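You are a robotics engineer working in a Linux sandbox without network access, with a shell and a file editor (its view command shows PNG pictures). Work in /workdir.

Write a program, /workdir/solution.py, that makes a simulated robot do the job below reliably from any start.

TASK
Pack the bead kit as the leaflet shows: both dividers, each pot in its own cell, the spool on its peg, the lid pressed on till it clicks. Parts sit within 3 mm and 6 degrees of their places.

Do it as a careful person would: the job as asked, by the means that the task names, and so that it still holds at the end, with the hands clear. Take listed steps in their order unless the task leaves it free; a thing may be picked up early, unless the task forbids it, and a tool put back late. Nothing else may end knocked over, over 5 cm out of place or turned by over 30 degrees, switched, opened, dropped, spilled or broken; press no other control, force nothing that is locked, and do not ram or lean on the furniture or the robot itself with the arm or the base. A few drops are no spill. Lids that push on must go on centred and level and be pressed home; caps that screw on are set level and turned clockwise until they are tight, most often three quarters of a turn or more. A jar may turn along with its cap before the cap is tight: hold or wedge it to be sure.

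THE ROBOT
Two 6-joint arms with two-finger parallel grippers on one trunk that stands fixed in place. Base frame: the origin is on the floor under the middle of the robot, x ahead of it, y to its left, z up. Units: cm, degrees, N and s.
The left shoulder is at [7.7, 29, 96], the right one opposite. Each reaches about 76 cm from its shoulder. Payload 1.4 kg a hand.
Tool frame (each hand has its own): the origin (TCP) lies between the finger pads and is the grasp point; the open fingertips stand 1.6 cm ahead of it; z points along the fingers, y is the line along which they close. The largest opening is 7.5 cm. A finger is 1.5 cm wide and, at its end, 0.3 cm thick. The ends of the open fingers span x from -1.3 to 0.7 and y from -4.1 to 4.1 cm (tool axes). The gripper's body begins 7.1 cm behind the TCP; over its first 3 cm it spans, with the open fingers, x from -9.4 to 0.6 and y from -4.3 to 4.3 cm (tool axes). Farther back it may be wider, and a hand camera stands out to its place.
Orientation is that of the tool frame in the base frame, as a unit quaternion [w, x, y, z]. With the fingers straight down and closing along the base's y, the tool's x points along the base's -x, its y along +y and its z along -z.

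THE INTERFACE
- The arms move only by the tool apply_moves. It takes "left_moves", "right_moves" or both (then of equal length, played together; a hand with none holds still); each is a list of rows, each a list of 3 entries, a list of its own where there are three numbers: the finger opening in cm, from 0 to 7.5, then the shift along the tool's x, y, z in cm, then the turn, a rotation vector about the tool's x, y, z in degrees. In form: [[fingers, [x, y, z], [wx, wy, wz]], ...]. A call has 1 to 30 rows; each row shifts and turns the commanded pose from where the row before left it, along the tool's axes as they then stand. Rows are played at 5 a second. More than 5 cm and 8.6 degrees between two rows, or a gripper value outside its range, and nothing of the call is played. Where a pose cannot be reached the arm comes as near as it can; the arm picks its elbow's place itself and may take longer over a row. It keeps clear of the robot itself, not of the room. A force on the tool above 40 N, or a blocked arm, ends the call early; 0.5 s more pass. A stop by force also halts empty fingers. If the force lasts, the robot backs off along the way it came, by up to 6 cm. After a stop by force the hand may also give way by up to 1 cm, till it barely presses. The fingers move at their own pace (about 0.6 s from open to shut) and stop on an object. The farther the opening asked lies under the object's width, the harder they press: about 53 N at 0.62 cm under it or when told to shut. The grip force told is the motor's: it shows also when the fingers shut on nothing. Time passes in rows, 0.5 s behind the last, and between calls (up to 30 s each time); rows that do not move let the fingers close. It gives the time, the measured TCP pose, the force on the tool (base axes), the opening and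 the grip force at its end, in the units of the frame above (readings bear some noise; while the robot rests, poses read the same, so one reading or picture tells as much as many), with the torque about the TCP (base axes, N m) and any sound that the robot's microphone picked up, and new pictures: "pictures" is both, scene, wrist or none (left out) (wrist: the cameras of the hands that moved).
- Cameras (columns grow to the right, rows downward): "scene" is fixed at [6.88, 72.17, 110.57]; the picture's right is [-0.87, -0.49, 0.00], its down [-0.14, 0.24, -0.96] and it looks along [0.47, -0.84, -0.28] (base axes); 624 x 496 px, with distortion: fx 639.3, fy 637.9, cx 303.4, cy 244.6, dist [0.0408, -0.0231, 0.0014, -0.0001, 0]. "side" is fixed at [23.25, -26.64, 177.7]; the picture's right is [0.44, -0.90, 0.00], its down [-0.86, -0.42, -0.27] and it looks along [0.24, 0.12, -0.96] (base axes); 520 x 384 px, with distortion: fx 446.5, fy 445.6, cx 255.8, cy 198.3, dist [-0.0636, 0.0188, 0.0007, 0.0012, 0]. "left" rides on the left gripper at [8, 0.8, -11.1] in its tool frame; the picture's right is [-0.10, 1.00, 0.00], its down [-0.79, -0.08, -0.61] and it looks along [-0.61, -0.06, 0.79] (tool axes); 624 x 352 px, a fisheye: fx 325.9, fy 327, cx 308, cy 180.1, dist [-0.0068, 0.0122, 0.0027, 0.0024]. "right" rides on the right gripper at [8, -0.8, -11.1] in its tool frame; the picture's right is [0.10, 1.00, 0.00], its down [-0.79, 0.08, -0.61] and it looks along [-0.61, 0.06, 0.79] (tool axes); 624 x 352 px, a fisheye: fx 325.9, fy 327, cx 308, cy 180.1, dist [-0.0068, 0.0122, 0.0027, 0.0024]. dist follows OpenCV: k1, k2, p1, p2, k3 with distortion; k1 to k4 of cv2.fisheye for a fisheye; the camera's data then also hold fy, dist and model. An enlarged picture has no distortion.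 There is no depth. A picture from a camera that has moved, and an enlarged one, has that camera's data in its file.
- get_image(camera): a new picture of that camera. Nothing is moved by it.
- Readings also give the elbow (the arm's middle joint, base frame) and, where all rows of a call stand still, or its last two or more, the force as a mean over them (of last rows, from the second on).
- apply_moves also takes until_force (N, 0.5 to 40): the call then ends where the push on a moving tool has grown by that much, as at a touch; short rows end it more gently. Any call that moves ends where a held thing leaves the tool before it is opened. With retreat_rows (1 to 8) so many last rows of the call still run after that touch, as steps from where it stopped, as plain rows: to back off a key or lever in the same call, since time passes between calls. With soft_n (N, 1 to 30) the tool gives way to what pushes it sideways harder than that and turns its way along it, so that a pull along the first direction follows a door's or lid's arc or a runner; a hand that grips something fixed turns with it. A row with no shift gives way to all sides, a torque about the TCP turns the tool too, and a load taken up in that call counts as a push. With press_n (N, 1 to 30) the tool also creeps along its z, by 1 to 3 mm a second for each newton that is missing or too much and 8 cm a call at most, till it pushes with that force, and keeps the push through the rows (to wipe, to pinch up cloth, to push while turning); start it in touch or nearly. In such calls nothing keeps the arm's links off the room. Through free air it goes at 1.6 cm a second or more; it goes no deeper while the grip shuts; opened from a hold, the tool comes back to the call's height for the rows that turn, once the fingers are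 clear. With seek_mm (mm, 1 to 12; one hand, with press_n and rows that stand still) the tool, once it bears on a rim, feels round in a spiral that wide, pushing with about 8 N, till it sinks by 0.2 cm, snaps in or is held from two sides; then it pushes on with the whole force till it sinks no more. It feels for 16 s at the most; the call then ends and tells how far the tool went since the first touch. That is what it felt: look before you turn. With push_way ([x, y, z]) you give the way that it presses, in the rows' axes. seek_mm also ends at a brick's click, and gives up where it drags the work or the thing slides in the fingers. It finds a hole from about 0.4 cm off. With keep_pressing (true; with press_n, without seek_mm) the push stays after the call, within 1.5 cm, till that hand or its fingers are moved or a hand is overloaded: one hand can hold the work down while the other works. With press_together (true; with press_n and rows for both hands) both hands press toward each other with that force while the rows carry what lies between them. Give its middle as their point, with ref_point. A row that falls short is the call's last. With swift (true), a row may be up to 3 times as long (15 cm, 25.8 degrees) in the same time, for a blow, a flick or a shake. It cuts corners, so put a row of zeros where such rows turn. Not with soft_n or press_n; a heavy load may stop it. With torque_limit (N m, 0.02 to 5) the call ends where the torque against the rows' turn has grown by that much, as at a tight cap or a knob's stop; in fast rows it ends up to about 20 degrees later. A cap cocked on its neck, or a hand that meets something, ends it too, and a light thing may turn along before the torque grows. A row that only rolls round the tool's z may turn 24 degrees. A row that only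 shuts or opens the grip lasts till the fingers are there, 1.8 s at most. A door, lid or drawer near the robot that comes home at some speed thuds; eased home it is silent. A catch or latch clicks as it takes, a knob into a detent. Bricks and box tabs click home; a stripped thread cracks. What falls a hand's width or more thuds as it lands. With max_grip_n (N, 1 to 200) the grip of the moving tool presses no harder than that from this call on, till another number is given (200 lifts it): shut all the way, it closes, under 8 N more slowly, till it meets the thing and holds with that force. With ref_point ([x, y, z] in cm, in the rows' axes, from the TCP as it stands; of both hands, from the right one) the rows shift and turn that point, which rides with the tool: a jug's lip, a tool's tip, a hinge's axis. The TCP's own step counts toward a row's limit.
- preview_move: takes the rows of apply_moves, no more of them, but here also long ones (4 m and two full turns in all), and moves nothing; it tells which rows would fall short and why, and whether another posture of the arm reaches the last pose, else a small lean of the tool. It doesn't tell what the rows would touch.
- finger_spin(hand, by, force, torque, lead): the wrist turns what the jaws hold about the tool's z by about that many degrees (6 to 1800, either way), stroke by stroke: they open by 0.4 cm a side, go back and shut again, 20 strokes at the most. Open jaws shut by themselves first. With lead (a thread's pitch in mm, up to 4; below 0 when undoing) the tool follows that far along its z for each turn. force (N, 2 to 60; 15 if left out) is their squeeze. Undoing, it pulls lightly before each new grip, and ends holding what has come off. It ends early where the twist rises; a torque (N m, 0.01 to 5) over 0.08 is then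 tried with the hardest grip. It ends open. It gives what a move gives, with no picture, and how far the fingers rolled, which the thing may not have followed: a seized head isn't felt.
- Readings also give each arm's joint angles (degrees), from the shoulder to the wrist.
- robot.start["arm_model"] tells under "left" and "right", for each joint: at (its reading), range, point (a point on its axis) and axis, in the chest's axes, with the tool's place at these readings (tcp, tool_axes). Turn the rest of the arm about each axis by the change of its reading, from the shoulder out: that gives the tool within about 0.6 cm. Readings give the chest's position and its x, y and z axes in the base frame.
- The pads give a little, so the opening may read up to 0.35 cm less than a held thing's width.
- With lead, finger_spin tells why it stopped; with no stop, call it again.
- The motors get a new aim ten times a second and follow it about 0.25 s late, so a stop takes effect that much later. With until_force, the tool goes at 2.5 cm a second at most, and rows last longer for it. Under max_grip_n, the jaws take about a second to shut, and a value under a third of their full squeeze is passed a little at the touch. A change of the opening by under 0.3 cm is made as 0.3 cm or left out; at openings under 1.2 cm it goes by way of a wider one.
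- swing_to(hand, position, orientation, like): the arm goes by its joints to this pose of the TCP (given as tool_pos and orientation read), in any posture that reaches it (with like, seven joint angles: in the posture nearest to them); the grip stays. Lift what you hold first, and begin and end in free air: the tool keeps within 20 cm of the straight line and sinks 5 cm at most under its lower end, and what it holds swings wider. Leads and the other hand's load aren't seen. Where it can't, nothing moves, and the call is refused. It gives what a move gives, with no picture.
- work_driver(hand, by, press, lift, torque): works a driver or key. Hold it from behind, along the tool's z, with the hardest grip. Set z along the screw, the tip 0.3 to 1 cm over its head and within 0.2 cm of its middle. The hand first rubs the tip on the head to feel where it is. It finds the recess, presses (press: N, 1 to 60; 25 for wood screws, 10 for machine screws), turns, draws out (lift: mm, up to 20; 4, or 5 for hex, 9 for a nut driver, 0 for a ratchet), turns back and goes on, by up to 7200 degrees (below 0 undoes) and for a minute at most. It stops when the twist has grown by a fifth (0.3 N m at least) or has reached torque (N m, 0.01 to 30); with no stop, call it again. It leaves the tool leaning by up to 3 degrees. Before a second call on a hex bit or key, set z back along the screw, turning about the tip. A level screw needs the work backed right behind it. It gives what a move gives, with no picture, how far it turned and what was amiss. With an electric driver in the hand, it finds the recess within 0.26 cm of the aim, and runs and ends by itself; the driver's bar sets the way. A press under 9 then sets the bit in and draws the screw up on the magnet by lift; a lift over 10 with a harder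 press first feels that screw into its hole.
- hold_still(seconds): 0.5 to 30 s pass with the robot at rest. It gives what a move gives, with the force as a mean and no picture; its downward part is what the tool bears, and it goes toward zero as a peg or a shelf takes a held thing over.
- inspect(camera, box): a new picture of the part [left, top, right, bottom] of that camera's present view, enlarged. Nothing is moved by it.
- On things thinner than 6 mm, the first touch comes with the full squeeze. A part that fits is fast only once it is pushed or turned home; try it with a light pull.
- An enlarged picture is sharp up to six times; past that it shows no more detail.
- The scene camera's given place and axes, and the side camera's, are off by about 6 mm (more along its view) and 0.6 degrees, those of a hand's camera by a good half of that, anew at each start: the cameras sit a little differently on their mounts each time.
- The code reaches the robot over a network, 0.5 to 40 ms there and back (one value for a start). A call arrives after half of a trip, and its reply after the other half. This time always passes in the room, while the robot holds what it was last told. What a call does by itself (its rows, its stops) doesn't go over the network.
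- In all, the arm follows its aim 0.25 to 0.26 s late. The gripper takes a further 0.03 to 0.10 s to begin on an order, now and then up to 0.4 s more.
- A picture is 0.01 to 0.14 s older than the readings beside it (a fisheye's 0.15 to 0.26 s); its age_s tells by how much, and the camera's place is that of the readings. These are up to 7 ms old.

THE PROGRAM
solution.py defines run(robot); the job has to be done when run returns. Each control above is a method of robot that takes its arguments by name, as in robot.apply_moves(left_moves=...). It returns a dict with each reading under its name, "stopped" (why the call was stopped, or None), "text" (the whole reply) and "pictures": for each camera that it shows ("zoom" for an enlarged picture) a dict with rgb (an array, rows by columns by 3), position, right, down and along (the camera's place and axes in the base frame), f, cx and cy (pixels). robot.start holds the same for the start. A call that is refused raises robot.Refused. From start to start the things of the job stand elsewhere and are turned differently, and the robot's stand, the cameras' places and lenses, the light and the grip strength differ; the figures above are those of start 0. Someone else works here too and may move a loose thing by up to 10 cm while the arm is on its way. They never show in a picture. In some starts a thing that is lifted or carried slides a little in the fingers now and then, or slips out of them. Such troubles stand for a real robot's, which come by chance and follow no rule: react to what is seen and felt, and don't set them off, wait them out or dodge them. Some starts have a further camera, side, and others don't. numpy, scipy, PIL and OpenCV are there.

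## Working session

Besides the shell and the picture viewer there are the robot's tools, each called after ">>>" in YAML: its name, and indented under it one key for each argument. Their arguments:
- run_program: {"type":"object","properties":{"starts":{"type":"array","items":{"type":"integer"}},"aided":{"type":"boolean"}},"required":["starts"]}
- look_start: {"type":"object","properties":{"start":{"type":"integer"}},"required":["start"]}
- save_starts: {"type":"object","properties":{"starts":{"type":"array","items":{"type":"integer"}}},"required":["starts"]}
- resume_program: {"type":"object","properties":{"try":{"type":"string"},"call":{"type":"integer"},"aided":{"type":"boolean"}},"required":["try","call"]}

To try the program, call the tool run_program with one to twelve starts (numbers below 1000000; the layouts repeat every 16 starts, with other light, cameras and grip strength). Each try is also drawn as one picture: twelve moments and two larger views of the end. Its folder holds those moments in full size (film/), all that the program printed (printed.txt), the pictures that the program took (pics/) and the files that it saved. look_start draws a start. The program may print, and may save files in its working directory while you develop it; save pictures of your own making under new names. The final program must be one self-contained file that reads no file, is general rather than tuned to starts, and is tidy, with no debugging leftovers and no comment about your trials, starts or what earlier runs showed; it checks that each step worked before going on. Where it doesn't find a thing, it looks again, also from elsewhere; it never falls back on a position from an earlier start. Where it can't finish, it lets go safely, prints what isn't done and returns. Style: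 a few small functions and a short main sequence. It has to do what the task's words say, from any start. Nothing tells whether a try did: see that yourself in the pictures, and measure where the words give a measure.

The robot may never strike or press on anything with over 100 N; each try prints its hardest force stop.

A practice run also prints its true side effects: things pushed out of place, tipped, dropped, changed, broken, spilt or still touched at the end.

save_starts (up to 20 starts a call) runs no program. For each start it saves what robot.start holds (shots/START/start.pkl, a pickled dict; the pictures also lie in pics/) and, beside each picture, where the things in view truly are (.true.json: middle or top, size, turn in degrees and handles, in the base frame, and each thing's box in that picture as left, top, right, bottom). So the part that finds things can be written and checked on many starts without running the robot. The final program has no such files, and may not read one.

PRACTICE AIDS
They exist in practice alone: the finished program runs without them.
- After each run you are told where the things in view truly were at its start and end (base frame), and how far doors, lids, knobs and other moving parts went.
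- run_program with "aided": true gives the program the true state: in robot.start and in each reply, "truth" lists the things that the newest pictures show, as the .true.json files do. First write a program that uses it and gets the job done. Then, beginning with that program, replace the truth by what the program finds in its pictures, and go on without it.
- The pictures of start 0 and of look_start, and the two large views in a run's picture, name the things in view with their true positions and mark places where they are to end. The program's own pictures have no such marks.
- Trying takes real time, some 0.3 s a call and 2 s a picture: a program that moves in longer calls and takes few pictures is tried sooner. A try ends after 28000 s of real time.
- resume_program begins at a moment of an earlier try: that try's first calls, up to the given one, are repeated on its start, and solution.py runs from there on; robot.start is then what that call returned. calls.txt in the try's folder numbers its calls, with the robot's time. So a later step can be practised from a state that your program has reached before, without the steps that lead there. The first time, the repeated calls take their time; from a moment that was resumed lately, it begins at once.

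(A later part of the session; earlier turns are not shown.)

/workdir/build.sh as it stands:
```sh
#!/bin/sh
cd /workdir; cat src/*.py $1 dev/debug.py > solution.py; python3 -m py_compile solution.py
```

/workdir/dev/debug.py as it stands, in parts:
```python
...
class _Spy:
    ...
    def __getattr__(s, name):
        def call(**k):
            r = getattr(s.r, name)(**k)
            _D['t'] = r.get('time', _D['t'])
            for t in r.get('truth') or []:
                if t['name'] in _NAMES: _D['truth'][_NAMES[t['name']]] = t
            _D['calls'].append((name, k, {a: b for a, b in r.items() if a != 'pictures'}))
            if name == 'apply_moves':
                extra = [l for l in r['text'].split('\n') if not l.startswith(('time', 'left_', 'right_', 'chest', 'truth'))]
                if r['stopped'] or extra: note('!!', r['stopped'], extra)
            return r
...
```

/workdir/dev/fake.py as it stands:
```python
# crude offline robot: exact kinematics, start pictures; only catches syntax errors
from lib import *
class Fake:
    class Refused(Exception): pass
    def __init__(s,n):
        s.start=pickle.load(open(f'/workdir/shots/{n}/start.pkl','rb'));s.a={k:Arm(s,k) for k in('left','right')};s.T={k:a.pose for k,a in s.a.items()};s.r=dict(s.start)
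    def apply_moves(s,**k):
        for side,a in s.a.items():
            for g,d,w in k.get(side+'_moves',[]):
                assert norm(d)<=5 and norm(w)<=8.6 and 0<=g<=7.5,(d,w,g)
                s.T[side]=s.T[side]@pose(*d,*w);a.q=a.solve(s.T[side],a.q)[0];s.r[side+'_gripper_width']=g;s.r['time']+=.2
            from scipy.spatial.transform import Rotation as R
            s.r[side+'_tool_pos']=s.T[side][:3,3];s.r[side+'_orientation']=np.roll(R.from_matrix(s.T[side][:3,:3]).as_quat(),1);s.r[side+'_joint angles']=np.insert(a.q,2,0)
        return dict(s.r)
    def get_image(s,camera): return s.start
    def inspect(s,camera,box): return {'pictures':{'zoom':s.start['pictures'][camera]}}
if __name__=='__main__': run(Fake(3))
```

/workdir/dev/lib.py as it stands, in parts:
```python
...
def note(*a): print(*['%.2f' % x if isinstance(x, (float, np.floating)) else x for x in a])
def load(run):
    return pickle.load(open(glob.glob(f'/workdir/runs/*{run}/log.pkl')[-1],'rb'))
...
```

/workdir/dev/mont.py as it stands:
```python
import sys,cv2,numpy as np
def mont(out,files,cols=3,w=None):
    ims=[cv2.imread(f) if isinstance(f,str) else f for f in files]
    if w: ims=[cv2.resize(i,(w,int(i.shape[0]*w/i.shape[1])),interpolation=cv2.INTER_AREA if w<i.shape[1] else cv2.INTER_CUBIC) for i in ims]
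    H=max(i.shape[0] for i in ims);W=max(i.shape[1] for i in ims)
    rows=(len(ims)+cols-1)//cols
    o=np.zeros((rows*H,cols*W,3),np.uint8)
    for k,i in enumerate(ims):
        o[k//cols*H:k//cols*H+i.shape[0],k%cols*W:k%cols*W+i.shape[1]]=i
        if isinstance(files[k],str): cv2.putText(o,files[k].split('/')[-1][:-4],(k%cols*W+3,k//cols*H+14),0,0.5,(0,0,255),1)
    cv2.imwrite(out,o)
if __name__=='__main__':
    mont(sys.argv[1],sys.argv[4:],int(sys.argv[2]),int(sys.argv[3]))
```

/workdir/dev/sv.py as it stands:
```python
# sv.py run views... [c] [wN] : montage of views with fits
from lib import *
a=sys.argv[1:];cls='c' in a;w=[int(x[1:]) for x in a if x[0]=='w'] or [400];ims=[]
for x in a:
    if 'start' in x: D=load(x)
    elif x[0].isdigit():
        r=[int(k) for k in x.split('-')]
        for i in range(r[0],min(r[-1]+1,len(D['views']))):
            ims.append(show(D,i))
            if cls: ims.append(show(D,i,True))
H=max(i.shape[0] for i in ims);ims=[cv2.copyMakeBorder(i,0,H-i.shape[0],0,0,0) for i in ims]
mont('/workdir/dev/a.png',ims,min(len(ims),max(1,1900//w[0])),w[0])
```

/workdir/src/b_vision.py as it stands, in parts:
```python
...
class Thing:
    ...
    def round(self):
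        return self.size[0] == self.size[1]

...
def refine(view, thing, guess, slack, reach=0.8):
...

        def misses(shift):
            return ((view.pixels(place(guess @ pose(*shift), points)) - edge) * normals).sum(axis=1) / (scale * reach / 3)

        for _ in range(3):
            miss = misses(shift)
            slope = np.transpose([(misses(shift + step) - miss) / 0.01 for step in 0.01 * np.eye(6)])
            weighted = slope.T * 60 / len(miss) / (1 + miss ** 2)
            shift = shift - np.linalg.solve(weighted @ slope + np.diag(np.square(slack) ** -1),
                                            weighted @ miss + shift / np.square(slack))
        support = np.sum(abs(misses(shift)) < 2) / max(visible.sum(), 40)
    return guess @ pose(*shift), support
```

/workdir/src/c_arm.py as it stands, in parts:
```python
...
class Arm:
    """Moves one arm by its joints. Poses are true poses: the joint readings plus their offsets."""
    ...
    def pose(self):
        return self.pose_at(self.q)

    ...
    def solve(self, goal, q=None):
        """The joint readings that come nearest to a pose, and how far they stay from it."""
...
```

```bash
cd /workdir && sed -i 's/np.diag(np.square(slack) \*\* -1)/np.diag(1 \/ np.square(slack))/' src/b_vision.py && time python3 dev/fake.py 2>&1 | cut -c1-150 | tail -8; ./build.sh
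```

```text
sight blue pot [ 59.50 -42.30  68.61   0.00   0.00   0.00] score 0.00 support 0.00
sight orange pot [74.70 -5.70 68.61  0.00  0.00  0.00] score 0.00 support 0.00
sight short divider [ 59.20  18.00  69.21   0.00   0.00  90.00] score 0.00 support 0.00
sight short divider [ 58.80  22.80  69.21   0.00   0.00  99.00] score 0.02 support 0.00
sight long divider [ 55.65  24.05  69.21   0.00   0.00  57.00] score 0.06 support 0.00
sight long divider [  53.05   24.65   69.21    0.00    0.00  135.00] score 0.12 support 0.00
sight case [ 51.19  16.09  68.63  -1.38  -1.28 137.77] score 0.15 support 0.19
sight case [  50.57   16.93   68.25   -0.02   -0.24 -133.95] score 0.23 support 0.10
real	0m6.558s
user	0m6.533s
sys	0m0.196s
```

>>> run_program:
  starts: [0,2,5,10,13,15]

```text
start 0: the program ran to its end; ended at 222 s after 106 calls; force stops 0; side effects: none; picture: runs/010_start0/film.png
truly, at the start (base frame, cm): purple bead case middle [41.4, -5.7, 75.5], turned -75.0 degrees; long divider middle [41.7, 18.5, 75.8], turned -90.0 degrees; short divider middle [46.7, 18.5, 75.8], turned -90.0 degrees; pink bead pot middle [60.4, -25.6, 76.1], turned -76.0 degrees; yellow bead pot middle [68.0, -34.4, 76.1], turned 159.0 degrees; blue bead pot middle [52.1, -0.5, 76.1], turned 0.0 degrees; orange bead pot middle [47.6, -31.4, 76.1], turned -56.0 degrees; elastic cord spool middle [52.2, -20.7, 76.0], turned -84.0 degrees; clear case lid middle [61.3, 28.1, 76.7], turned 179.0 degrees
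truly, at the end (base frame, cm): purple bead case middle [41.4, -5.7, 75.5], turned -75.0 degrees; long divider middle [41.7, 18.5, 75.8], turned -90.0 degrees; short divider middle [46.7, 18.5, 75.8], turned -90.0 degrees; pink bead pot middle [60.4, -25.6, 76.1], turned -76.0 degrees; yellow bead pot middle [68.0, -34.4, 76.1], turned 159.0 degrees; blue bead pot middle [52.1, -0.5, 76.1], turned 0.0 degrees; orange bead pot middle [47.6, -31.4, 76.1], turned -56.0 degrees; elastic cord spool middle [52.2, -20.7, 76.0], turned -84.0 degrees; clear case lid middle [61.3, 28.1, 76.7], turned 179.0 degrees; leaflet middle [76.9, -8.0, 87.3], turned -87.0 degrees; gift box middle [45.2, 50.5, 76.0], turned -90.0 degrees

start 2: the program ran to its end; ended at 204 s after 99 calls; force stops 0; side effects: none; picture: runs/010_start2/film.png
truly, at the start (base frame, cm): purple bead case middle [56.8, -10.8, 75.5], turned -26.0 degrees; long divider middle [41.7, 23.5, 75.8], turned -90.0 degrees; short divider middle [46.7, 23.5, 75.8], turned -90.0 degrees; pink bead pot middle [36.6, 8.0, 76.1], turned 14.0 degrees; yellow bead pot middle [39.4, -7.8, 76.1], turned -10.0 degrees; blue bead pot middle [41.5, -31.4, 76.1], turned 163.0 degrees; orange bead pot middle [39.1, -16.8, 76.1], turned -151.0 degrees; elastic cord spool middle [44.8, 2.3, 76.0], turned 24.0 degrees; clear case lid middle [61.4, 11.7, 76.7], turned 172.0 degrees
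truly, at the end (base frame, cm): purple bead case middle [56.8, -10.8, 75.5], turned -26.0 degrees; long divider middle [41.7, 23.5, 75.8], turned -90.0 degrees; short divider middle [46.7, 23.5, 75.8], turned -90.0 degrees; pink bead pot middle [36.6, 8.0, 76.1], turned 14.0 degrees; yellow bead pot middle [39.4, -7.8, 76.1], turned -10.0 degrees; blue bead pot middle [41.5, -31.4, 76.1], turned 163.0 degrees; orange bead pot middle [39.1, -16.8, 76.1], turned -151.0 degrees; elastic cord spool middle [44.8, 2.3, 76.0], turned 24.0 degrees; clear case lid middle [61.4, 11.7, 76.7], turned 172.0 degrees; leaflet middle [82.1, 0.0, 87.3], turned -90.0 degrees; gift box middle [45.2, 55.5, 76.0], turned -90.0 degrees

start 5: the program ran to its end; ended at 230 s after 118 calls; force stops 1, the hardest at 40 N; side effects: none; picture: runs/010_start5/film.png
truly, at the start (base frame, cm): purple bead case middle [49.6, 4.3, 75.5], turned -15.0 degrees; long divider middle [46.7, 33.5, 75.8], turned -90.0 degrees; short divider middle [51.7, 33.5, 75.8], turned -90.0 degrees; pink bead pot middle [50.6, -19.9, 76.1], turned 101.0 degrees; yellow bead pot middle [56.0, -29.3, 76.1], turned 41.0 degrees; blue bead pot middle [48.9, -10.3, 76.1], turned -66.0 degrees; orange bead pot middle [70.3, 13.7, 76.1], turned 39.0 degrees; elastic cord spool middle [61.8, -10.4, 76.0], turned -160.0 degrees; clear case lid middle [69.7, 40.5, 76.7], turned 73.0 degrees; gift box middle [50.2, 65.5, 76.0], turned -90.0 degrees
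truly, at the end (base frame, cm): purple bead case middle [49.6, 4.3, 75.5], turned -15.0 degrees; long divider middle [46.7, 33.5, 75.8], turned -90.0 degrees; short divider middle [51.7, 33.5, 75.8], turned -90.0 degrees; pink bead pot middle [50.6, -19.9, 76.1], turned 101.0 degrees; yellow bead pot middle [56.0, -29.3, 76.1], turned 41.0 degrees; blue bead pot middle [48.9, -10.3, 76.1], turned -66.0 degrees; orange bead pot middle [70.3, 13.7, 76.1], turned 39.0 degrees; elastic cord spool middle [61.8, -10.4, 76.0], turned -160.0 degrees; clear case lid middle [69.7, 40.5, 76.7], turned 73.0 degrees; leaflet middle [86.2, 4.8, 87.3], turned -91.0 degrees
truly, parts that move: light switch rocker turns from -7 (shut) to 7 (open) degrees: 7 at the start, 7 to 7 on the way, 7 at the end

start 10: the program ran to its end; ended at 200 s after 101 calls; force stops 0; side effects: none; picture: runs/010_start10/film.png
truly, at the start (base frame, cm): purple bead case middle [62.8, 6.5, 75.5], turned 73.0 degrees; long divider middle [41.7, 23.5, 75.8], turned -90.0 degrees; short divider middle [46.7, 23.5, 75.8], turned -90.0 degrees; pink bead pot middle [52.4, -16.8, 76.1], turned -94.0 degrees; yellow bead pot middle [35.7, -19.1, 76.1], turned -1.0 degrees; blue bead pot middle [47.4, -24.3, 76.1], turned -17.0 degrees; orange bead pot middle [38.2, -2.1, 76.1], turned 6.0 degrees; elastic cord spool middle [50.7, 3.9, 76.0], turned 21.0 degrees; clear case lid middle [61.9, 30.8, 76.7], turned 5.0 degrees; gift box middle [45.2, 55.5, 76.0], turned -90.0 degrees
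truly, at the end (base frame, cm): purple bead case middle [62.8, 6.5, 75.5], turned 73.0 degrees; long divider middle [41.7, 23.5, 75.8], turned -90.0 degrees; short divider middle [46.7, 23.5, 75.8], turned -90.0 degrees; pink bead pot middle [52.4, -16.8, 76.1], turned -94.0 degrees; yellow bead pot middle [35.7, -19.1, 76.1], turned -1.0 degrees; blue bead pot middle [47.4, -24.3, 76.1], turned -17.0 degrees; orange bead pot middle [38.2, -2.1, 76.1], turned 6.0 degrees; elastic cord spool middle [50.7, 3.9, 76.0], turned 21.0 degrees; clear case lid middle [61.9, 30.8, 76.7], turned 5.0 degrees; leaflet middle [83.1, 1.1, 87.3], turned -90.0 degrees

start 13: the program ran to its end; ended at 210 s after 102 calls; force stops 1, the hardest at 40 N; side effects: none; picture: runs/010_start13/film.png
truly, at the start (base frame, cm): purple bead case middle [35.4, -2.7, 75.5], turned -179.0 degrees; long divider middle [36.7, 28.5, 75.8], turned -90.0 degrees; short divider middle [41.7, 28.5, 75.8], turned -90.0 degrees; pink bead pot middle [31.8, -25.4, 76.1], turned -16.0 degrees; yellow bead pot middle [41.8, -15.0, 76.1], turned 137.0 degrees; blue bead pot middle [61.0, 12.2, 76.1], turned 130.0 degrees; orange bead pot middle [34.2, -14.4, 76.1], turned -57.0 degrees; elastic cord spool middle [57.2, -20.6, 76.0], turned -174.0 degrees; clear case lid middle [54.0, 30.0, 76.7], turned 119.0 degrees
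truly, at the end (base frame, cm): purple bead case middle [35.4, -2.7, 75.5], turned -179.0 degrees; long divider middle [36.7, 28.5, 75.8], turned -90.0 degrees; short divider middle [41.7, 28.5, 75.8], turned -90.0 degrees; pink bead pot middle [31.8, -25.4, 76.1], turned -16.0 degrees; yellow bead pot middle [41.8, -15.0, 76.1], turned 137.0 degrees; blue bead pot middle [61.0, 12.2, 76.1], turned 130.0 degrees; orange bead pot middle [34.2, -14.4, 76.1], turned -57.0 degrees; elastic cord spool middle [57.2, -20.6, 76.0], turned -174.0 degrees; clear case lid middle [54.0, 30.0, 76.7], turned 119.0 degrees; gift box middle [40.2, 60.5, 76.0], turned -90.0 degrees; leaflet middle [76.9, 6.9, 87.3], turned -90.0 degrees

start 15: the program ran to its end; ended at 216 s after 108 calls; force stops 0; side effects: none; picture: runs/010_start15/film.png
truly, at the start (base frame, cm): purple bead case middle [47.5, 4.5, 75.5], turned 130.0 degrees; long divider middle [46.7, 28.5, 75.8], turned -90.0 degrees; short divider middle [51.7, 28.5, 75.8], turned -90.0 degrees; pink bead pot middle [64.3, 7.4, 76.1], turned 131.0 degrees; yellow bead pot middle [47.0, -32.2, 76.1], turned 101.0 degrees; blue bead pot middle [41.5, -25.8, 76.1], turned 101.0 degrees; orange bead pot middle [70.8, -4.5, 76.1], turned 35.0 degrees; elastic cord spool middle [53.9, -20.1, 76.0], turned -30.0 degrees; clear case lid middle [63.3, 37.6, 76.7], turned 102.0 degrees; gift box middle [50.2, 60.5, 76.0], turned -90.0 degrees
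truly, at the end (base frame, cm): purple bead case middle [47.5, 4.5, 75.5], turned 130.0 degrees; long divider middle [46.7, 28.5, 75.8], turned -90.0 degrees; short divider middle [51.7, 28.5, 75.8], turned -90.0 degrees; pink bead pot middle [64.3, 7.4, 76.1], turned 131.0 degrees; yellow bead pot middle [47.0, -32.2, 76.1], turned 101.0 degrees; blue bead pot middle [41.5, -25.8, 76.1], turned 101.0 degrees; orange bead pot middle [70.8, -4.5, 76.1], turned 35.0 degrees; elastic cord spool middle [53.9, -20.1, 76.0], turned -30.0 degrees; clear case lid middle [63.3, 37.6, 76.7], turned 102.0 degrees; leaflet middle [86.5, 1.6, 87.3], turned -92.0 degrees
```

```bash
cd /workdir; cut -c1-190 runs/010_start5/out.txt; grep -H -E '!!|tips' runs/010_start{0,2,10,13,15}/out.txt | cut -c10-200; for s in 0 2 10 13 15; do grep offsets runs/010_start$s/out.txt | tail -1; done
```

```text
   3 c1 v-1 !! None ["left joints allow a turn about the tool's z of: [120.0, -120.0]"]
   6 c2 v-1 !! None ["right joints allow a turn about the tool's z of: [120.0, -120.0]"]
   9 c3 v-1 !! None ["left joints allow a turn about the tool's z of: [120.0, -120.0]"]
  13 c5 v0 !! None ["left joints allow a turn about the tool's z of: [120.0, -120.0]"]
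  16 c7 v1 !! None ["right joints allow a turn about the tool's z of: [120.0, -120.0]"]
  19 c9 v2 !! None ["right joints allow a turn about the tool's z of: [120.0, -120.0]"]
  19 c10 v3 case [  50.10    2.90   74.00    0.00    0.00  165.00] 0.56
  24 c11 v3 !! None ["left joints allow a turn about the tool's z of: [120.0, -120.0]"]
  26 c13 v4 !! None ["left joints allow a turn about the tool's z of: [120.0, -120.0]"]
  26 c14 v5 tips True [  7.45   0.90 -10.78 -28.55 -31.29  91.70]
  30 c15 v5 !! None ["left joints allow a turn about the tool's z of: [120.0, -120.0]"]
  33 c16 v5 !! None ["right joints allow a turn about the tool's z of: [120.0, -120.0]"]
  35 c18 v6 !! None ["right joints allow a turn about the tool's z of: [120.0, -120.0]"]
  35 c19 v7 tips True [  8.18  -1.05 -10.70 -30.64 -27.67  81.02]
  38 c20 v7 !! None ["right joints allow a turn about the tool's z of: [120.0, -120.0]"]
  42 c21 v7 !! None ["left joints allow a turn about the tool's z of: [120.0, -120.0]"]
  42 c23 v9 calibrate left [ 50.24   2.93  74.20  -0.46  -2.99 -13.35] 0.70
  42 c23 v9 offsets [ 0.00 -0.05  0.75  2.17 -0.80  0.13 -0.00  0.00  0.00 -0.00 -0.00  0.00 -0.47] rms 0.05 max 0.11
  47 c24 v9 !! None ["left joints allow a turn about the tool's z of: [0.0, -60.0]"]
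  48 c25 v9 !! None ["left joints allow a turn about the tool's z of: [10.0, -60.0]"]
  48 c27 v11 calibrate left [ 48.45   3.71  73.82  -5.56   0.85 -13.49] 0.73
  48 c27 v11 offsets [-1.51  1.41 -0.62  2.18  0.47  3.42  0.00  0.00  0.00  0.00  0.00 -0.00 -0.89] rms 4.48 max 15.14
  50 c28 v11 !! None ["left joints allow a turn about the tool's z of: [40.0, -60.0]"]
  56 c29 v11 !! None ["left joints allow a turn about the tool's z of: [50.0, -190.0]"]
  58 c30 v11 !! None ["left joints allow a turn about the tool's z of: [50.0, -190.0]"]
  58 c32 v13 calibrate left [49.12  5.33 73.20  0.81  1.83 -9.06] 0.80
  58 c32 v13 offsets [-2.10  0.60 -1.29  3.13 -0.05  0.31 -0.00 -0.00  0.00 -0.00  0.00  0.00  0.11] rms 4.09 max 16.78
  60 c33 v13 !! None ["left joints allow a turn about the tool's z of: [50.0, -190.0]"]
  65 c34 v13 !! None ["left joints allow a turn about the tool's z of: [120.0, -120.0]"]
  70 c35 v13 !! None ["right joints allow a turn about the tool's z of: [120.0, -120.0]"]
  70 c37 v15 calibrate right [  48.41   12.31   71.90    0.85   -3.27 -106.22] 0.28
  74 c38 v15 !! stopped in row 14 (right hand): the force on the tool passed its limit at 40 N (the readings are from after the stop); the commanded pose is now the measured one ["right join
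  75 c39 v15 !! None ["right joints allow a turn about the tool's z of: [20.0, -60.0]", 'stops so far: 1, the hardest at 40 N']
  75 c41 v17 calibrate right [ 50.65   7.58  75.08  -2.70   4.95 163.42] 0.65
  75 c41 v17 offsets [ -1.71   4.35  -4.71   4.21   3.94  34.03  14.94   3.52   0.84   6.28  48.75 106.23  -1.43] rms 47.48 max 219.50
  77 c42 v17 !! None ["right joints allow a turn about the tool's z of: [160.0, -70.0]", 'stops so far: 1, the hardest at 40 N']
  79 c43 v17 !! None ["right joints allow a turn about the tool's z of: [150.0, -80.0]", 'stops so far: 1, the hardest at 40 N']
  80 c44 v17 !! None ["right joints allow a turn about the tool's z of: [150.0, -80.0]", 'stops so far: 1, the hardest at 40 N']
  80 c46 v19 calibrate right [  48.07   14.70   72.31    4.03   13.28 -115.47] 0.30
  82 c47 v19 !! None ["right joints allow a turn about the tool's z of: [150.0, -90.0]", 'stops so far: 1, the hardest at 40 N']
  88 c48 v19 !! None ["right joints allow a turn about the tool's z of: [210.0, -40.0]", 'stops so far: 1, the hardest at 40 N']
  90 c49 v19 !! None ["right joints allow a turn about the tool's z of: [220.0, -20.0]", 'stops so far: 1, the hardest at 40 N']
  94 c50 v19 !! None ["left joints allow a turn about the tool's z of: [80.0, -160.0]", 'stops so far: 1, the hardest at 40 N']
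  97 c52 v20 !! None ["left joints allow a turn about the tool's z of: [80.0, -160.0]", 'stops so far: 1, the hardest at 40 N']
 100 c54 v21 !! None ["right joints allow a turn about the tool's z of: [210.0, -30.0]", 'stops so far: 1, the hardest at 40 N']
 104 c56 v22 !! None ["right joints allow a turn about the tool's z of: [220.0, -20.0]", 'stops so far: 1, the hardest at 40 N']
 104 c57 v23 lid [ 48.20  14.80  72.57   0.00   0.00  21.00] 0.13
 104 c57 v23 spool [ 69.50  42.50  72.57   0.00   0.00   0.00] 0.28
 104 c57 v23 pink pot [ 70.90 -28.90  72.57   0.00   0.00   0.00] 0.20
 104 c57 v23 yellow pot [71.30 -7.90 72.57  0.00  0.00  0.00] 0.26
 104 c57 v23 blue pot [ 32.10 -29.10  72.57   0.00   0.00   0.00] 0.34
 104 c57 v23 orange pot [ 58.10  34.90  72.57   0.00   0.00   0.00] 0.75
 104 c57 v23 short divider [  46.05   47.45   73.17    0.00    0.00  123.00] 0.34
 104 c57 v23 long divider [  42.30   44.30   73.17    0.00    0.00  123.00] 0.44
 104 c57 v23 front 15.00
 106 c58 v23 !! None ["right joints allow a turn about the tool's z of: [220.0, -20.0]", 'stops so far: 1, the hardest at 40 N']
 110 c59 v23 !! None ["left joints allow a turn about the tool's z of: [80.0, -160.0]", 'stops so far: 1, the hardest at 40 N']
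 110 c60 v24 sight lid [ 47.70  17.30  72.57   0.00   0.00  24.00] score 0.11 support 0.00
 115 c61 v24 !! None ["left joints allow a turn about the tool's z of: [130.0, -100.0]", 'stops so far: 1, the hardest at 40 N']
 116 c62 v24 !! None ["left joints allow a turn about the tool's z of: [130.0, -100.0]", 'stops so far: 1, the hardest at 40 N']
 116 c63 v25 sight lid [ 50.70  16.50  72.57   0.00   0.00  21.00] score 0.15 support 0.00
 117 c64 v25 !! None ["right joints allow a turn about the tool's z of: [220.0, -20.0]", 'stops so far: 1, the hardest at 40 N']
 119 c65 v25 !! None ["left joints allow a turn about the tool's z of: [130.0, -100.0]", 'stops so far: 1, the hardest at 40 N']
 123 c66 v25 !! None ["left joints allow a turn about the tool's z of: [80.0, -150.0]", 'stops so far: 1, the hardest at 40 N']
 123 c67 v26 sight spool [ 71.32  40.69  72.09   0.55   0.12   3.04] score 0.33 support 0.03
 127 c68 v26 !! None ["left joints allow a turn about the tool's z of: [120.0, -120.0]", 'stops so far: 1, the hardest at 40 N']
 128 c69 v26 !! None ["left joints allow a turn about the tool's z of: [120.0, -120.0]", 'stops so far: 1, the hardest at 40 N']
 128 c70 v27 sight spool [72.81 40.37 72.35 -0.55  0.61 -3.88] score 0.40 support 0.09
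 130 c71 v27 !! None ["left joints allow a turn about the tool's z of: [120.0, -120.0]", 'stops so far: 1, the hardest at 40 N']
 135 c72 v27 !! None ["left joints allow a turn about the tool's z of: [80.0, -160.0]", 'stops so far: 1, the hardest at 40 N']
 139 c73 v27 !! None ["right joints allow a turn about the tool's z of: [220.0, -20.0]", 'stops so far: 1, the hardest at 40 N']
 139 c74 v28 sight pink pot [ 71.70 -29.90  72.57   0.00   0.00   0.00] score 0.01 support 0.00
 143 c75 v28 !! None ["right joints allow a turn about the tool's z of: [180.0, -50.0]", 'stops so far: 1, the hardest at 40 N']
 144 c76 v28 !! None ["right joints allow a turn about the tool's z of: [180.0, -50.0]", 'stops so far: 1, the hardest at 40 N']
 144 c77 v29 sight pink pot [ 70.30 -31.50  72.57   0.00   0.00   0.00] score 0.01 support 0.00
 147 c78 v29 !! None ["right joints allow a turn about the tool's z of: [170.0, -60.0]", 'stops so far: 1, the hardest at 40 N']
 152 c79 v29 !! None ["right joints allow a turn about the tool's z of: [210.0, -20.0]", 'stops so far: 1, the hardest at 40 N']
 152 c80 v30 sight yellow pot [ 72.30 -10.10  72.57   0.00   0.00   0.00] score 0.03 support 0.00
 154 c81 v30 !! None ["right joints allow a turn about the tool's z of: [200.0, -30.0]", 'stops so far: 1, the hardest at 40 N']
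 155 c82 v30 !! None ["right joints allow a turn about the tool's z of: [200.0, -30.0]", 'stops so far: 1, the hardest at 40 N']
 155 c83 v31 sight yellow pot [73.70 -7.70 72.57  0.00  0.00  0.00] score 0.01 support 0.00
 158 c84 v31 !! None ["right joints allow a turn about the tool's z of: [190.0, -40.0]", 'stops so far: 1, the hardest at 40 N']
 164 c85 v31 !! None ["right joints allow a turn about the tool's z of: [210.0, -40.0]", 'stops so far: 1, the hardest at 40 N']
 164 c86 v32 sight blue pot [ 29.81 -28.56  71.56  -0.51   0.59   3.01] score 0.18 support 0.13
 169 c87 v32 !! None ["right joints allow a turn about the tool's z of: [130.0, -120.0]", 'stops so far: 1, the hardest at 40 N']
 170 c88 v32 !! None ["right joints allow a turn about the tool's z of: [130.0, -80.0]", 'stops so far: 1, the hardest at 40 N']
 170 c89 v33 sight blue pot [ 30.10 -26.70  72.57   0.00   0.00   0.00] score 0.11 support 0.00
 173 c90 v33 !! None ["right joints allow a turn about the tool's z of: [110.0, -90.0]", 'stops so far: 1, the hardest at 40 N']
 180 c91 v33 !! None ["right joints allow a turn about the tool's z of: [210.0, -40.0]", 'stops so far: 1, the hardest at 40 N']
 181 c92 v33 !! None ["right joints allow a turn about the tool's z of: [220.0, -20.0]", 'stops so far: 1, the hardest at 40 N']
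 184 c93 v33 !! None ["left joints allow a turn about the tool's z of: [80.0, -160.0]", 'stops so far: 1, the hardest at 40 N']
 184 c94 v34 sight orange pot [ 59.30  32.50  72.57   0.00   0.00   0.00] score 0.00 support 0.00
 188 c95 v34 !! None ["left joints allow a turn about the tool's z of: [140.0, -100.0]", 'stops so far: 1, the hardest at 40 N']
 190 c96 v34 !! None ["left joints allow a turn about the tool's z of: [140.0, -90.0]", 'stops so far: 1, the hardest at 40 N']
 190 c97 v35 sight orange pot [ 60.50  35.70  72.57   0.00   0.00   0.00] score 0.01 support 0.00
 191 c98 v35 !! None ["right joints allow a turn about the tool's z of: [220.0, -20.0]", 'stops so far: 1, the hardest at 40 N']
 193 c99 v35 !! None ["left joints allow a turn about the tool's z of: [140.0, -100.0]", 'stops so far: 1, the hardest at 40 N']
 198 c100 v35 !! None ["left joints allow a turn about the tool's z of: [80.0, -160.0]", 'stops so far: 1, the hardest at 40 N']
 198 c101 v36 sight short divider [  48.77   44.72   73.22    0.10   -1.59 -158.30] score 0.12 support 0.09
 203 c102 v36 !! None ["left joints allow a turn about the tool's z of: [130.0, -100.0]", 'stops so far: 1, the hardest at 40 N']
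 204 c103 v36 !! None ["left joints allow a turn about the tool's z of: [130.0, -100.0]", 'stops so far: 1, the hardest at 40 N']
 204 c104 v37 sight short divider [  48.60   44.80   73.17    0.00    0.00  165.00] score 0.04 support 0.00
 205 c105 v37 !! None ["right joints allow a turn about the tool's z of: [220.0, -20.0]", 'stops so far: 1, the hardest at 40 N']
 207 c106 v37 !! None ["left joints allow a turn about the tool's z of: [130.0, -100.0]", 'stops so far: 1, the hardest at 40 N']
 212 c107 v37 !! None ["left joints allow a turn about the tool's z of: [80.0, -160.0]", 'stops so far: 1, the hardest at 40 N']
 212 c108 v38 sight long divider [ 45.99  45.49  73.30  -0.06   0.19 127.61] score 0.30 support 0.23
 216 c109 v38 !! None ["left joints allow a turn about the tool's z of: [130.0, -100.0]", 'stops so far: 1, the hardest at 40 N']
 218 c110 v38 !! None ["left joints allow a turn about the tool's z of: [130.0, -100.0]", 'stops so far: 1, the hardest at 40 N']
 218 c111 v39 sight long divider [ 46.43  45.45  72.00  -0.77  -1.61 122.50] score 0.19 support 0.27
 219 c112 v39 !! None ["right joints allow a turn about the tool's z of: [220.0, -20.0]", 'stops so far: 1, the hardest at 40 N']
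 220 c113 v39 !! None ["left joints allow a turn about the tool's z of: [130.0, -110.0]", 'stops so far: 1, the hardest at 40 N']
 224 c114 v39 !! None ["left joints allow a turn about the tool's z of: [80.0, -160.0]", 'stops so far: 1, the hardest at 40 N']
 224 c115 v40 sight case [ 50.20   7.28  72.25   0.43   2.61  23.08] score 0.69 support 0.66
 229 c116 v40 !! None ["left joints allow a turn about the tool's z of: [140.0, -100.0]", 'stops so far: 1, the hardest at 40 N']
 230 c117 v40 !! None ["left joints allow a turn about the tool's z of: [140.0, -100.0]", 'stops so far: 1, the hardest at 40 N']
 230 c118 v41 sight case [50.17  5.54 72.64  1.93 -0.73 22.05] score 0.72 support 0.80
 230 c118 v41 end
start0/out.txt:   3 c1 v-1 !! None ["left joints allow a turn about the tool's z of: [120.0, -120.0]"]
start0/out.txt:   6 c2 v-1 !! None ["right joints allow a turn about the tool's z of: [120.0, -120.0]"]
start0/out.txt:  10 c3 v-1 !! None ["left joints allow a turn about the tool's z of: [120.0, -120.0]"]
start0/out.txt:  13 c5 v0 !! None ["left joints allow a turn about the tool's z of: [120.0, -120.0]"]
start0/out.txt:  17 c7 v1 !! None ["right joints allow a turn about the tool's z of: [120.0, -120.0]"]
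start0/out.txt:  20 c9 v2 !! None ["right joints allow a turn about the tool's z of: [120.0, -120.0]"]
start0/out.txt:  24 c11 v3 !! None ["left joints allow a turn about the tool's z of: [120.0, -120.0]"]
start0/out.txt:  26 c13 v4 !! None ["left joints allow a turn about the tool's z of: [120.0, -120.0]"]
start0/out.txt:  26 c14 v5 tips True [  8.01   0.82 -10.99 -28.39 -31.32  91.74]
start0/out.txt:  30 c15 v5 !! None ["left joints allow a turn about the tool's z of: [120.0, -120.0]"]
start0/out.txt:  33 c16 v5 !! None ["right joints allow a turn about the tool's z of: [120.0, -120.0]"]
start0/out.txt:  36 c18 v6 !! None ["right joints allow a turn about the tool's z of: [120.0, -120.0]"]
start0/out.txt:  36 c19 v7 tips True [  8.59  -0.98 -11.33 -30.52 -27.66  81.05]
start0/out.txt:  40 c20 v7 !! None ["right joints allow a turn about the tool's z of: [120.0, -120.0]"]
start0/out.txt:  43 c21 v7 !! None ["left joints allow a turn about the tool's z of: [120.0, -120.0]"]
start0/out.txt:  47 c24 v9 !! None ["left joints allow a turn about the tool's z of: [180.0, -60.0]"]
start0/out.txt:  48 c25 v9 !! None ["left joints allow a turn about the tool's z of: [180.0, -60.0]"]
start0/out.txt:  50 c28 v11 !! None ["left joints allow a turn about the tool's z of: [180.0, -60.0]"]
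start0/out.txt:  56 c29 v11 !! None ["left joints allow a turn about the tool's z of: [50.0, -190.0]"]
start0/out.txt:  58 c30 v11 !! None ["left joints allow a turn about the tool's z of: [50.0, -190.0]"]
start0/out.txt:  60 c33 v13 !! None ["left joints allow a turn about the tool's z of: [50.0, -190.0]"]
start0/out.txt:  65 c34 v13 !! None ["left joints allow a turn about the tool's z of: [120.0, -120.0]"]
start0/out.txt:  68 c35 v13 !! None ["right joints allow a turn about the tool's z of: [120.0, -120.0]"]
start0/out.txt:  73 c38 v15 !! None ["right joints allow a turn about the tool's z of: [170.0, -70.0]"]
start0/out.txt:  80 c41 v17 !! None ["right joints allow a turn about the tool's z of: [40.0, -190.0]"]
< truncated lines 144-304 >
...llow a turn about the tool's z of: [0.0, -50.0]"]
start13/out.txt:   3 c1 v-1 !! None ["left joints allow a turn about the tool's z of: [120.0, -120.0]"]
start13/out.txt:   6 c2 v-1 !! None ["right joints allow a turn about the tool's z of: [120.0, -120.0]"]
start13/out.txt:  10 c3 v-1 !! None ["left joints allow a turn about the tool's z of: [120.0, -120.0]"]
start13/out.txt:  13 c5 v0 !! None ["left joints allow a turn about the tool's z of: [120.0, -120.0]"]
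start13/out.txt:  17 c7 v1 !! None ["right joints allow a turn about the tool's z of: [120.0, -120.0]"]
start13/out.txt:  20 c9 v2 !! None ["right joints allow a turn about the tool's z of: [120.0, -120.0]"]
start13/out.txt:  24 c11 v3 !! None ["left joints allow a turn about the tool's z of: [120.0, -120.0]"]
start13/out.txt:  26 c13 v4 !! None ["left joints allow a turn about the tool's z of: [120.0, -120.0]"]
start13/out.txt:  26 c14 v5 tips True [  7.81   0.30 -10.81 -28.45 -31.39  91.78]
start13/out.txt:  30 c15 v5 !! None ["left joints allow a turn about the tool's z of: [120.0, -120.0]"]
start13/out.txt:  33 c16 v5 !! None ["right joints allow a turn about the tool's z of: [120.0, -120.0]"]
start13/out.txt:  36 c18 v6 !! None ["right joints allow a turn about the tool's z of: [120.0, -120.0]"]
start13/out.txt:  36 c19 v7 tips True [  7.95  -0.64 -10.74 -30.58 -27.78  81.15]
start13/out.txt:  39 c20 v7 !! None ["right joints allow a turn about the tool's z of: [120.0, -120.0]"]
start13/out.txt:  43 c21 v7 !! None ["left joints allow a turn about the tool's z of: [120.0, -120.0]"]
start13/out.txt:  48 c24 v9 !! None ["left joints allow a turn about the tool's z of: [170.0, -70.0]"]
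start13/out.txt:  54 c27 v11 !! None ["left joints allow a turn about the tool's z of: [50.0, -190.0]"]
start13/out.txt:  56 c28 v11 !! None ["left joints allow a turn about the tool's z of: [50.0, -190.0]"]
start13/out.txt:  58 c31 v13 !! None ["left joints allow a turn about the tool's z of: [50.0, -190.0]"]
start13/out.txt:  63 c32 v13 !! None ["left joints allow a turn about the tool's z of: [120.0, -120.0]"]
start13/out.txt:  67 c33 v13 !! None ["right joints allow a turn about the tool's z of: [120.0, -120.0]"]
start13/out.txt:  71 c36 v15 !! None ["right joints allow a turn about the tool's z of: [170.0, -70.0]"]
start13/out.txt:  72 c37 v15 !! None ["right joints allow a turn about the tool's z of: [170.0, -70.0]"]
start13/out.txt:  74 c40 v17 !! None ["right joints allow a turn about the tool's z of: [170.0, -70.0]"]
start13/out.txt:  80 c41 v17 !! None ["right joints allow a turn about the tool's z of: [40.0, -200.0]"]
start13/out.txt:  82 c42 v17 !! None ["right joints allow a turn about the tool's z of: [40.0, -140.0]"]
start13/out.txt:  83 c45 v19 !! None ["right joints allow a turn about the tool's z of: [40.0, -200.0]"]
start13/out.txt:  90 c46 v19 !! None ["right joints allow a turn about the tool's z of: [120.0, -120.0]"]
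start13/out.txt:  93 c47 v19 !! None ["left joints allow a turn about the tool's z of: [120.0, -120.0]"]
start13/out.txt:  96 c49 v20 !! None ["left joints allow a turn about the tool's z of: [130.0, -120.0]"]
start13/out.txt: 100 c51 v21 !! None ["right joints allow a turn about the tool's z of: [120.0, -120.0]"]
start13/out.txt: 103 c53 v22 !! None ["right joints allow a turn about the tool's z of: [120.0, -120.0]"]
start13/out.txt: 107 c55 v23 !! None ["left joints allow a turn about the tool's z of: [120.0, -120.0]"]
start13/out.txt: 111 c57 v24 !! None ["left joints allow a turn about the tool's z of: [180.0, -50.0]"]
start13/out.txt: 112 c58 v24 !! None ["left joints allow a turn about the tool's z of: [180.0, -50.0]"]
start13/out.txt: 117 c60 v25 !! None ["left joints allow a turn about the tool's z of: [130.0, -120.0]"]
start13/out.txt: 120 c61 v25 !! None ["right joints allow a turn about the tool's z of: [120.0, -120.0]"]
start13/out.txt: 125 c63 v26 !! None ["right joints allow a turn about the tool's z of: [0.0, -60.0]"]
start13/out.txt: 126 c64 v26 !! None ["right joints allow a turn about the tool's z of: [20.0, -60.0]"]
start13/out.txt: 128 c66 v27 !! None ["right joints allow a turn about the tool's z of: [180.0, -60.0]"]
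start13/out.txt: 135 c67 v27 !! None ["right joints allow a turn about the tool's z of: [130.0, -120.0]"]
start13/out.txt: 138 c69 v28 !! None ["right joints allow a turn about the tool's z of: [170.0, -70.0]"]
start13/out.txt: 142 c71 v29 !! None ["right joints allow a turn about the tool's z of: [120.0, -120.0]"]
start13/out.txt: 146 c73 v30 !! None ["right joints allow a turn about the tool's z of: [170.0, -70.0]"]
start13/out.txt: 151 c75 v31 !! None ["right joints allow a turn about the tool's z of: [120.0, -120.0]"]
start13/out.txt: 155 c76 v31 !! None ["left joints allow a turn about the tool's z of: [120.0, -110.0]"]
start13/out.txt: 158 c78 v32 !! stopped in row 16 (left hand): the force on the tool passed its limit at 40 N (the readings are from after the stop); the commanded pose is now the measured on
start13/out.txt: 160 c79 v32 !! None ["left joints allow a turn about the tool's z of: [10.0, -60.0]", 'stops so far: 1, the hardest at 40 N']
start13/out.txt: 162 c81 v33 !! None ["left joints allow a turn about the tool's z of: [40.0, -70.0]", 'stops so far: 1, the hardest at 40 N']
start13/out.txt: 168 c82 v33 !! None ["left joints allow a turn about the tool's z of: [110.0, -130.0]", 'stops so far: 1, the hardest at 40 N']
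start13/out.txt: 171 c83 v33 !! None ["right joints allow a turn about the tool's z of: [120.0, -120.0]", 'stops so far: 1, the hardest at 40 N']
start13/out.txt: 175 c85 v34 !! None ["right joints allow a turn about the tool's z of: [170.0, -70.0]", 'stops so far: 1, the hardest at 40 N']
start13/out.txt: 177 c87 v35 !! None ["right joints allow a turn about the tool's z of: [170.0, -70.0]", 'stops so far: 1, the hardest at 40 N']
start13/out.txt: 181 c88 v35 !! None ["right joints allow a turn about the tool's z of: [120.0, -120.0]", 'stops so far: 1, the hardest at 40 N']
start13/out.txt: 184 c89 v35 !! None ["left joints allow a turn about the tool's z of: [110.0, -130.0]", 'stops so far: 1, the hardest at 40 N']
start13/out.txt: 188 c91 v36 !! None ["left joints allow a turn about the tool's z of: [160.0, -70.0]", 'stops so far: 1, the hardest at 40 N']
start13/out.txt: 191 c93 v37 !! None ["left joints allow a turn about the tool's z of: [110.0, -130.0]", 'stops so far: 1, the hardest at 40 N']
start13/out.txt: 196 c95 v38 !! None ["left joints allow a turn about the tool's z of: [20.0, -70.0]", 'stops so far: 1, the hardest at 40 N']
start13/out.txt: 197 c97 v39 !! None ['left hand out of reach, approached as far as the arm can: row 3 (row 3: joint 4 at its end (1 is at the shoulder); short by 0.4 cm and 1.0 degrees)', "l
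start13/out.txt: 202 c98 v39 !! None ["left joints allow a turn about the tool's z of: [120.0, -120.0]", 'stops so far: 1, the hardest at 40 N']
start13/out.txt: 205 c99 v39 !! None ["right joints allow a turn about the tool's z of: [120.0, -120.0]", 'stops so far: 1, the hardest at 40 N']
start13/out.txt: 210 c101 v40 !! None ["right joints allow a turn about the tool's z of: [170.0, -70.0]", 'stops so far: 1, the hardest at 40 N']
start15/out.txt:   3 c1 v-1 !! None ["left joints allow a turn about the tool's z of: [120.0, -120.0]"]
start15/out.txt:   6 c2 v-1 !! None ["right joints allow a turn about the tool's z of: [120.0, -120.0]"]
start15/out.txt:  10 c3 v-1 !! None ["left joints allow a turn about the tool's z of: [120.0, -120.0]"]
start15/out.txt:  13 c5 v0 !! None ["left joints allow a turn about the tool's z of: [120.0, -120.0]"]
start15/out.txt:  16 c7 v1 !! None ["right joints allow a turn about the tool's z of: [120.0, -120.0]"]
start15/out.txt:  20 c9 v2 !! None ["right joints allow a turn about the tool's z of: [120.0, -120.0]"]
start15/out.txt:  24 c11 v3 !! None ["left joints allow a turn about the tool's z of: [120.0, -120.0]"]
start15/out.txt:  26 c13 v4 !! None ["left joints allow a turn about the tool's z of: [120.0, -120.0]"]
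start15/out.txt:  26 c14 v5 tips True [  8.18   1.01 -10.62 -28.53 -31.36  91.74]
start15/out.txt:  29 c15 v5 !! None ["left joints allow a turn about the tool's z of: [120.0, -120.0]"]
start15/out.txt:  33 c16 v5 !! None ["right joints allow a turn about the tool's z of: [120.0, -120.0]"]
start15/out.txt:  35 c18 v6 !! None ["right joints allow a turn about the tool's z of: [120.0, -120.0]"]
start15/out.txt:  35 c19 v7 tips True [  8.32  -0.43 -10.96 -30.62 -27.69  81.08]
start15/out.txt:  39 c20 v7 !! None ["right joints allow a turn about the tool's z of: [120.0, -120.0]"]
start15/out.txt:  42 c21 v7 !! None ["left joints allow a turn about the tool's z of: [120.0, -120.0]"]
start15/out.txt:  46 c24 v9 !! None ["left joints allow a turn about the tool's z of: [180.0, -60.0]"]
start15/out.txt:  47 c25 v9 !! None ["left joints allow a turn about the tool's z of: [180.0, -60.0]"]
start15/out.txt:  54 c28 v11 !! None ["left joints allow a turn about the tool's z of: [50.0, -190.0]"]
start15/out.txt:  55 c29 v11 !! None ["left joints allow a turn about the tool's z of: [50.0, -190.0]"]
start15/out.txt:  57 c32 v13 !! None ["left joints allow a turn about the tool's z of: [50.0, -190.0]"]
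start15/out.txt:  62 c33 v13 !! None ["left joints allow a turn about the tool's z of: [120.0, -130.0]"]
start15/out.txt:  67 c34 v13 !! None ["right joints allow a turn about the tool's z of: [120.0, -120.0]"]
start15/out.txt:  71 c37 v15 !! None ["right joints allow a turn about the tool's z of: [20.0, -60.0]"]
start15/out.txt:  72 c38 v15 !! None ["right joints allow a turn about the tool's z of: [180.0, -60.0]"]
start15/out.txt:  74 c41 v17 !! None ["right joints allow a turn about the tool's z of: [20.0, -60.0]"]
start15/out.txt:  80 c42 v17 !! None ["right joints allow a turn about the tool's z of: [50.0, -60.0]"]
start15/out.txt:  82 c43 v17 !! None ["right joints allow a turn about the tool's z of: [50.0, -190.0]"]
start15/out.txt:  84 c46 v19 !! None ["right joints allow a turn about the tool's z of: [50.0, -190.0]"]
start15/out.txt:  90 c47 v19 !! None ["right joints allow a turn about the tool's z of: [120.0, -120.0]"]
start15/out.txt:  91 c48 v19 !! None ["right joints allow a turn about the tool's z of: [120.0, -120.0]"]
start15/out.txt:  94 c49 v19 !! None ["left joints allow a turn about the tool's z of: [120.0, -120.0]"]
start15/out.txt:  98 c51 v20 !! None ["left joints allow a turn about the tool's z of: [120.0, -130.0]"]
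start15/out.txt: 101 c53 v21 !! None ["right joints allow a turn about the tool's z of: [120.0, -120.0]"]
start15/out.txt: 104 c55 v22 !! None ["right joints allow a turn about the tool's z of: [120.0, -120.0]"]
start15/out.txt: 110 c57 v23 !! None ["left joints allow a turn about the tool's z of: [120.0, -120.0]"]
start15/out.txt: 116 c59 v24 !! None ["left joints allow a turn about the tool's z of: [30.0, -50.0]"]
start15/out.txt: 117 c60 v24 !! None ["left joints allow a turn about the tool's z of: [180.0, -50.0]"]
start15/out.txt: 119 c62 v25 !! None ["left joints allow a turn about the tool's z of: [30.0, -50.0]"]
start15/out.txt: 125 c63 v25 !! None ["left joints allow a turn about the tool's z of: [120.0, -130.0]"]
start15/out.txt: 128 c64 v25 !! None ["right joints allow a turn about the tool's z of: [120.0, -120.0]"]
start15/out.txt: 132 c66 v26 !! None ["right joints allow a turn about the tool's z of: [180.0, -60.0]"]
start15/out.txt: 134 c67 v26 !! None ["right joints allow a turn about the tool's z of: [180.0, -60.0]"]
start15/out.txt: 135 c69 v27 !! None ["right joints allow a turn about the tool's z of: [180.0, -60.0]"]
start15/out.txt: 140 c70 v27 !! None ["right joints allow a turn about the tool's z of: [120.0, -120.0]"]
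start15/out.txt: 144 c71 v27 !! None ["left joints allow a turn about the tool's z of: [120.0, -120.0]"]
start15/out.txt: 147 c73 v28 !! None ["left joints allow a turn about the tool's z of: [150.0, -80.0]"]
start15/out.txt: 149 c74 v28 !! None ["left joints allow a turn about the tool's z of: [150.0, -80.0]"]
start15/out.txt: 150 c76 v29 !! None ["left joints allow a turn about the tool's z of: [150.0, -80.0]"]
start15/out.txt: 156 c77 v29 !! None ["left joints allow a turn about the tool's z of: [120.0, -130.0]"]
start15/out.txt: 159 c78 v29 !! None ["right joints allow a turn about the tool's z of: [120.0, -120.0]"]
start15/out.txt: 163 c80 v30 !! None ["right joints allow a turn about the tool's z of: [170.0, -70.0]"]
start15/out.txt: 164 c81 v30 !! None ["right joints allow a turn about the tool's z of: [170.0, -70.0]"]
start15/out.txt: 169 c83 v31 !! None ["right joints allow a turn about the tool's z of: [120.0, -120.0]"]
start15/out.txt: 174 c85 v32 !! None ["right joints allow a turn about the tool's z of: [170.0, -70.0]"]
start15/out.txt: 175 c86 v32 !! None ["right joints allow a turn about the tool's z of: [170.0, -70.0]"]
start15/out.txt: 180 c88 v33 !! None ["right joints allow a turn about the tool's z of: [120.0, -120.0]"]
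start15/out.txt: 182 c90 v34 !! None ["right joints allow a turn about the tool's z of: [0.0, -100.0]"]
start15/out.txt: 184 c91 v34 !! None ["right joints allow a turn about the tool's z of: [140.0, -100.0]"]
start15/out.txt: 185 c93 v35 !! None ["right joints allow a turn about the tool's z of: [130.0, -100.0]"]
start15/out.txt: 191 c94 v35 !! None ["right joints allow a turn about the tool's z of: [120.0, -120.0]"]
start15/out.txt: 193 c95 v35 !! None ["left joints allow a turn about the tool's z of: [120.0, -120.0]"]
start15/out.txt: 197 c97 v36 !! None ["left joints allow a turn about the tool's z of: [180.0, -60.0]"]
start15/out.txt: 198 c98 v36 !! None ["left joints allow a turn about the tool's z of: [180.0, -60.0]"]
start15/out.txt: 202 c100 v37 !! None ["left joints allow a turn about the tool's z of: [120.0, -120.0]"]
start15/out.txt: 207 c102 v38 !! None ["left joints allow a turn about the tool's z of: [170.0, -70.0]"]
start15/out.txt: 211 c104 v39 !! None ["left joints allow a turn about the tool's z of: [120.0, -120.0]"]
start15/out.txt: 215 c106 v40 !! None ["left joints allow a turn about the tool's z of: [180.0, -60.0]"]
start15/out.txt: 216 c107 v40 !! None ["left joints allow a turn about the tool's z of: [180.0, -60.0]"]
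  73 c40 v17 offsets [ 1.62  0.82 -0.76 -1.78  1.39  1.32 -0.71 -0.65  2.20 -1.98  2.08 -4.51 -0.52] rms 1.88 max 4.52
  87 c47 v19 offsets [ 0.38 -1.75 -0.54  0.20 -1.94  1.42 -2.30 -0.41 -0.55  3.73 -0.28 -0.63  0.68] rms 1.89 max 5.85
  72 c41 v17 offsets [ 0.00  0.00  0.00  0.00  0.00  0.00  0.00 -0.04  1.03  2.29  1.37 -0.32 -0.40] rms 0.07 max 0.14
  82 c44 v19 offsets [-2.18 -0.76  3.66  0.93 -0.19 -3.25  1.10  0.30 -0.12  0.41  0.66 -0.21 -0.38] rms 4.43 max 22.15
  82 c45 v19 offsets [ 0.93  1.22 -1.68 -0.29  3.54  2.35 -0.06  0.57  0.63 -2.08  1.62 -0.36 -0.73] rms 2.27 max 8.69
```

```bash
cd /workdir && python3 - <<'E'
s=open('dev/debug.py').read()
s=s.replace("'chest', 'truth'))]","'chest', 'truth', 'stops so far')) and 'joints allow' not in l]").replace("note('!!', r['stopped'], extra)","note('!!', str(r['stopped'])[:110], str(extra)[:200])")
open('dev/debug.py','w').write(s)
E
grep -h '!!' runs/010*/out.txt | sed -E "s/\"(left|right) joints allow[^\"]*\"//; s/'stops so far[^']*'//" | grep -v -E 'None \[(, )?\]' | cut -c1-260 | head -12
cat > dev/t11.py <<'E'
from lib import *
for run,c0 in (('010_start5',38),('010_start13',78)):
    D=load(run);st=pickle.load(open(f'shots/{int(run[9:])}/start.pkl','rb'))
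    class R:start=st
    A={s:Arm(R,s) for s in('left','right')};T={s:a.pose for s,a in A.items()}
    for i,(n,k,r) in enumerate(D['calls'][:c0]):
        for s,a in A.items():
            if s+'_moves' in k:
                Q=[]
                for g,d,w in k[s+'_moves']: T[s]=T[s]@pose(*d,*w);a.q=a.solve(T[s],a.q)[0];Q.append(a.q)
                if i==c0-1: print(np.array(Q)[9:].round(0).astype(int),r[s+'_joint angles'],r[s+'_contact_force'],r[s+'_tool_pos'])
E
python3 dev/t11.py; python3 dev/sv.py 010_start5 9 11 13 15 010_start10 9 11 13 15 w470
```

```text
 158 c78 v32 !! stopped in row 16 (left hand): the force on the tool passed its limit at 40 N (the readings are from after the stop); the commanded pose is now the measured one [, , 'stopped in row 16 (left hand): the force on the tool passed its limit at 40 N
 197 c97 v39 !! None ['left hand out of reach, approached as far as the arm can: row 3 (row 3: joint 4 at its end (1 is at the shoulder); short by 0.4 cm and 1.0 degrees)', , ]
  74 c38 v15 !! stopped in row 14 (right hand): the force on the tool passed its limit at 40 N (the readings are from after the stop); the commanded pose is now the measured one [, , 'stopped in row 14 (right hand): the force on the tool passed its limit at 40
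[[ 34  64  28  78  78 -41]
 [ 34  65  27  78  77 -45]
 [ 33  65  27  78  76 -50]
 [ 33  66  26  78  74 -54]
 [ 32  66  26  78  73 -58]
 [ 32  67  26  78  72 -61]
 [ 32  67  26  78  72 -61]] [33.3, 66.3, 0.0, 31.6, 67.3, 75.5, -51.2] [-4.6, -3.6, -6.1] [51.42, 0.79, 84.94]
[[  24   64   25   77  101   41]
 [  24   65   24   77  102   45]
 [  25   66   23   77  104   50]
 [  25   67   22   78  105   54]
 [  26   67   21   78  106   58]
 [  26   68   21   78  107   62]
 [  26   68   20   78  108   64]
 [  26   68   20   78  108   64]] [25.2, 69.4, 0.0, 25.3, 73.2, 105.2, 56.2] [-7.7, 3.6, -4.8] [55.5, 7.58, 84.9]
```

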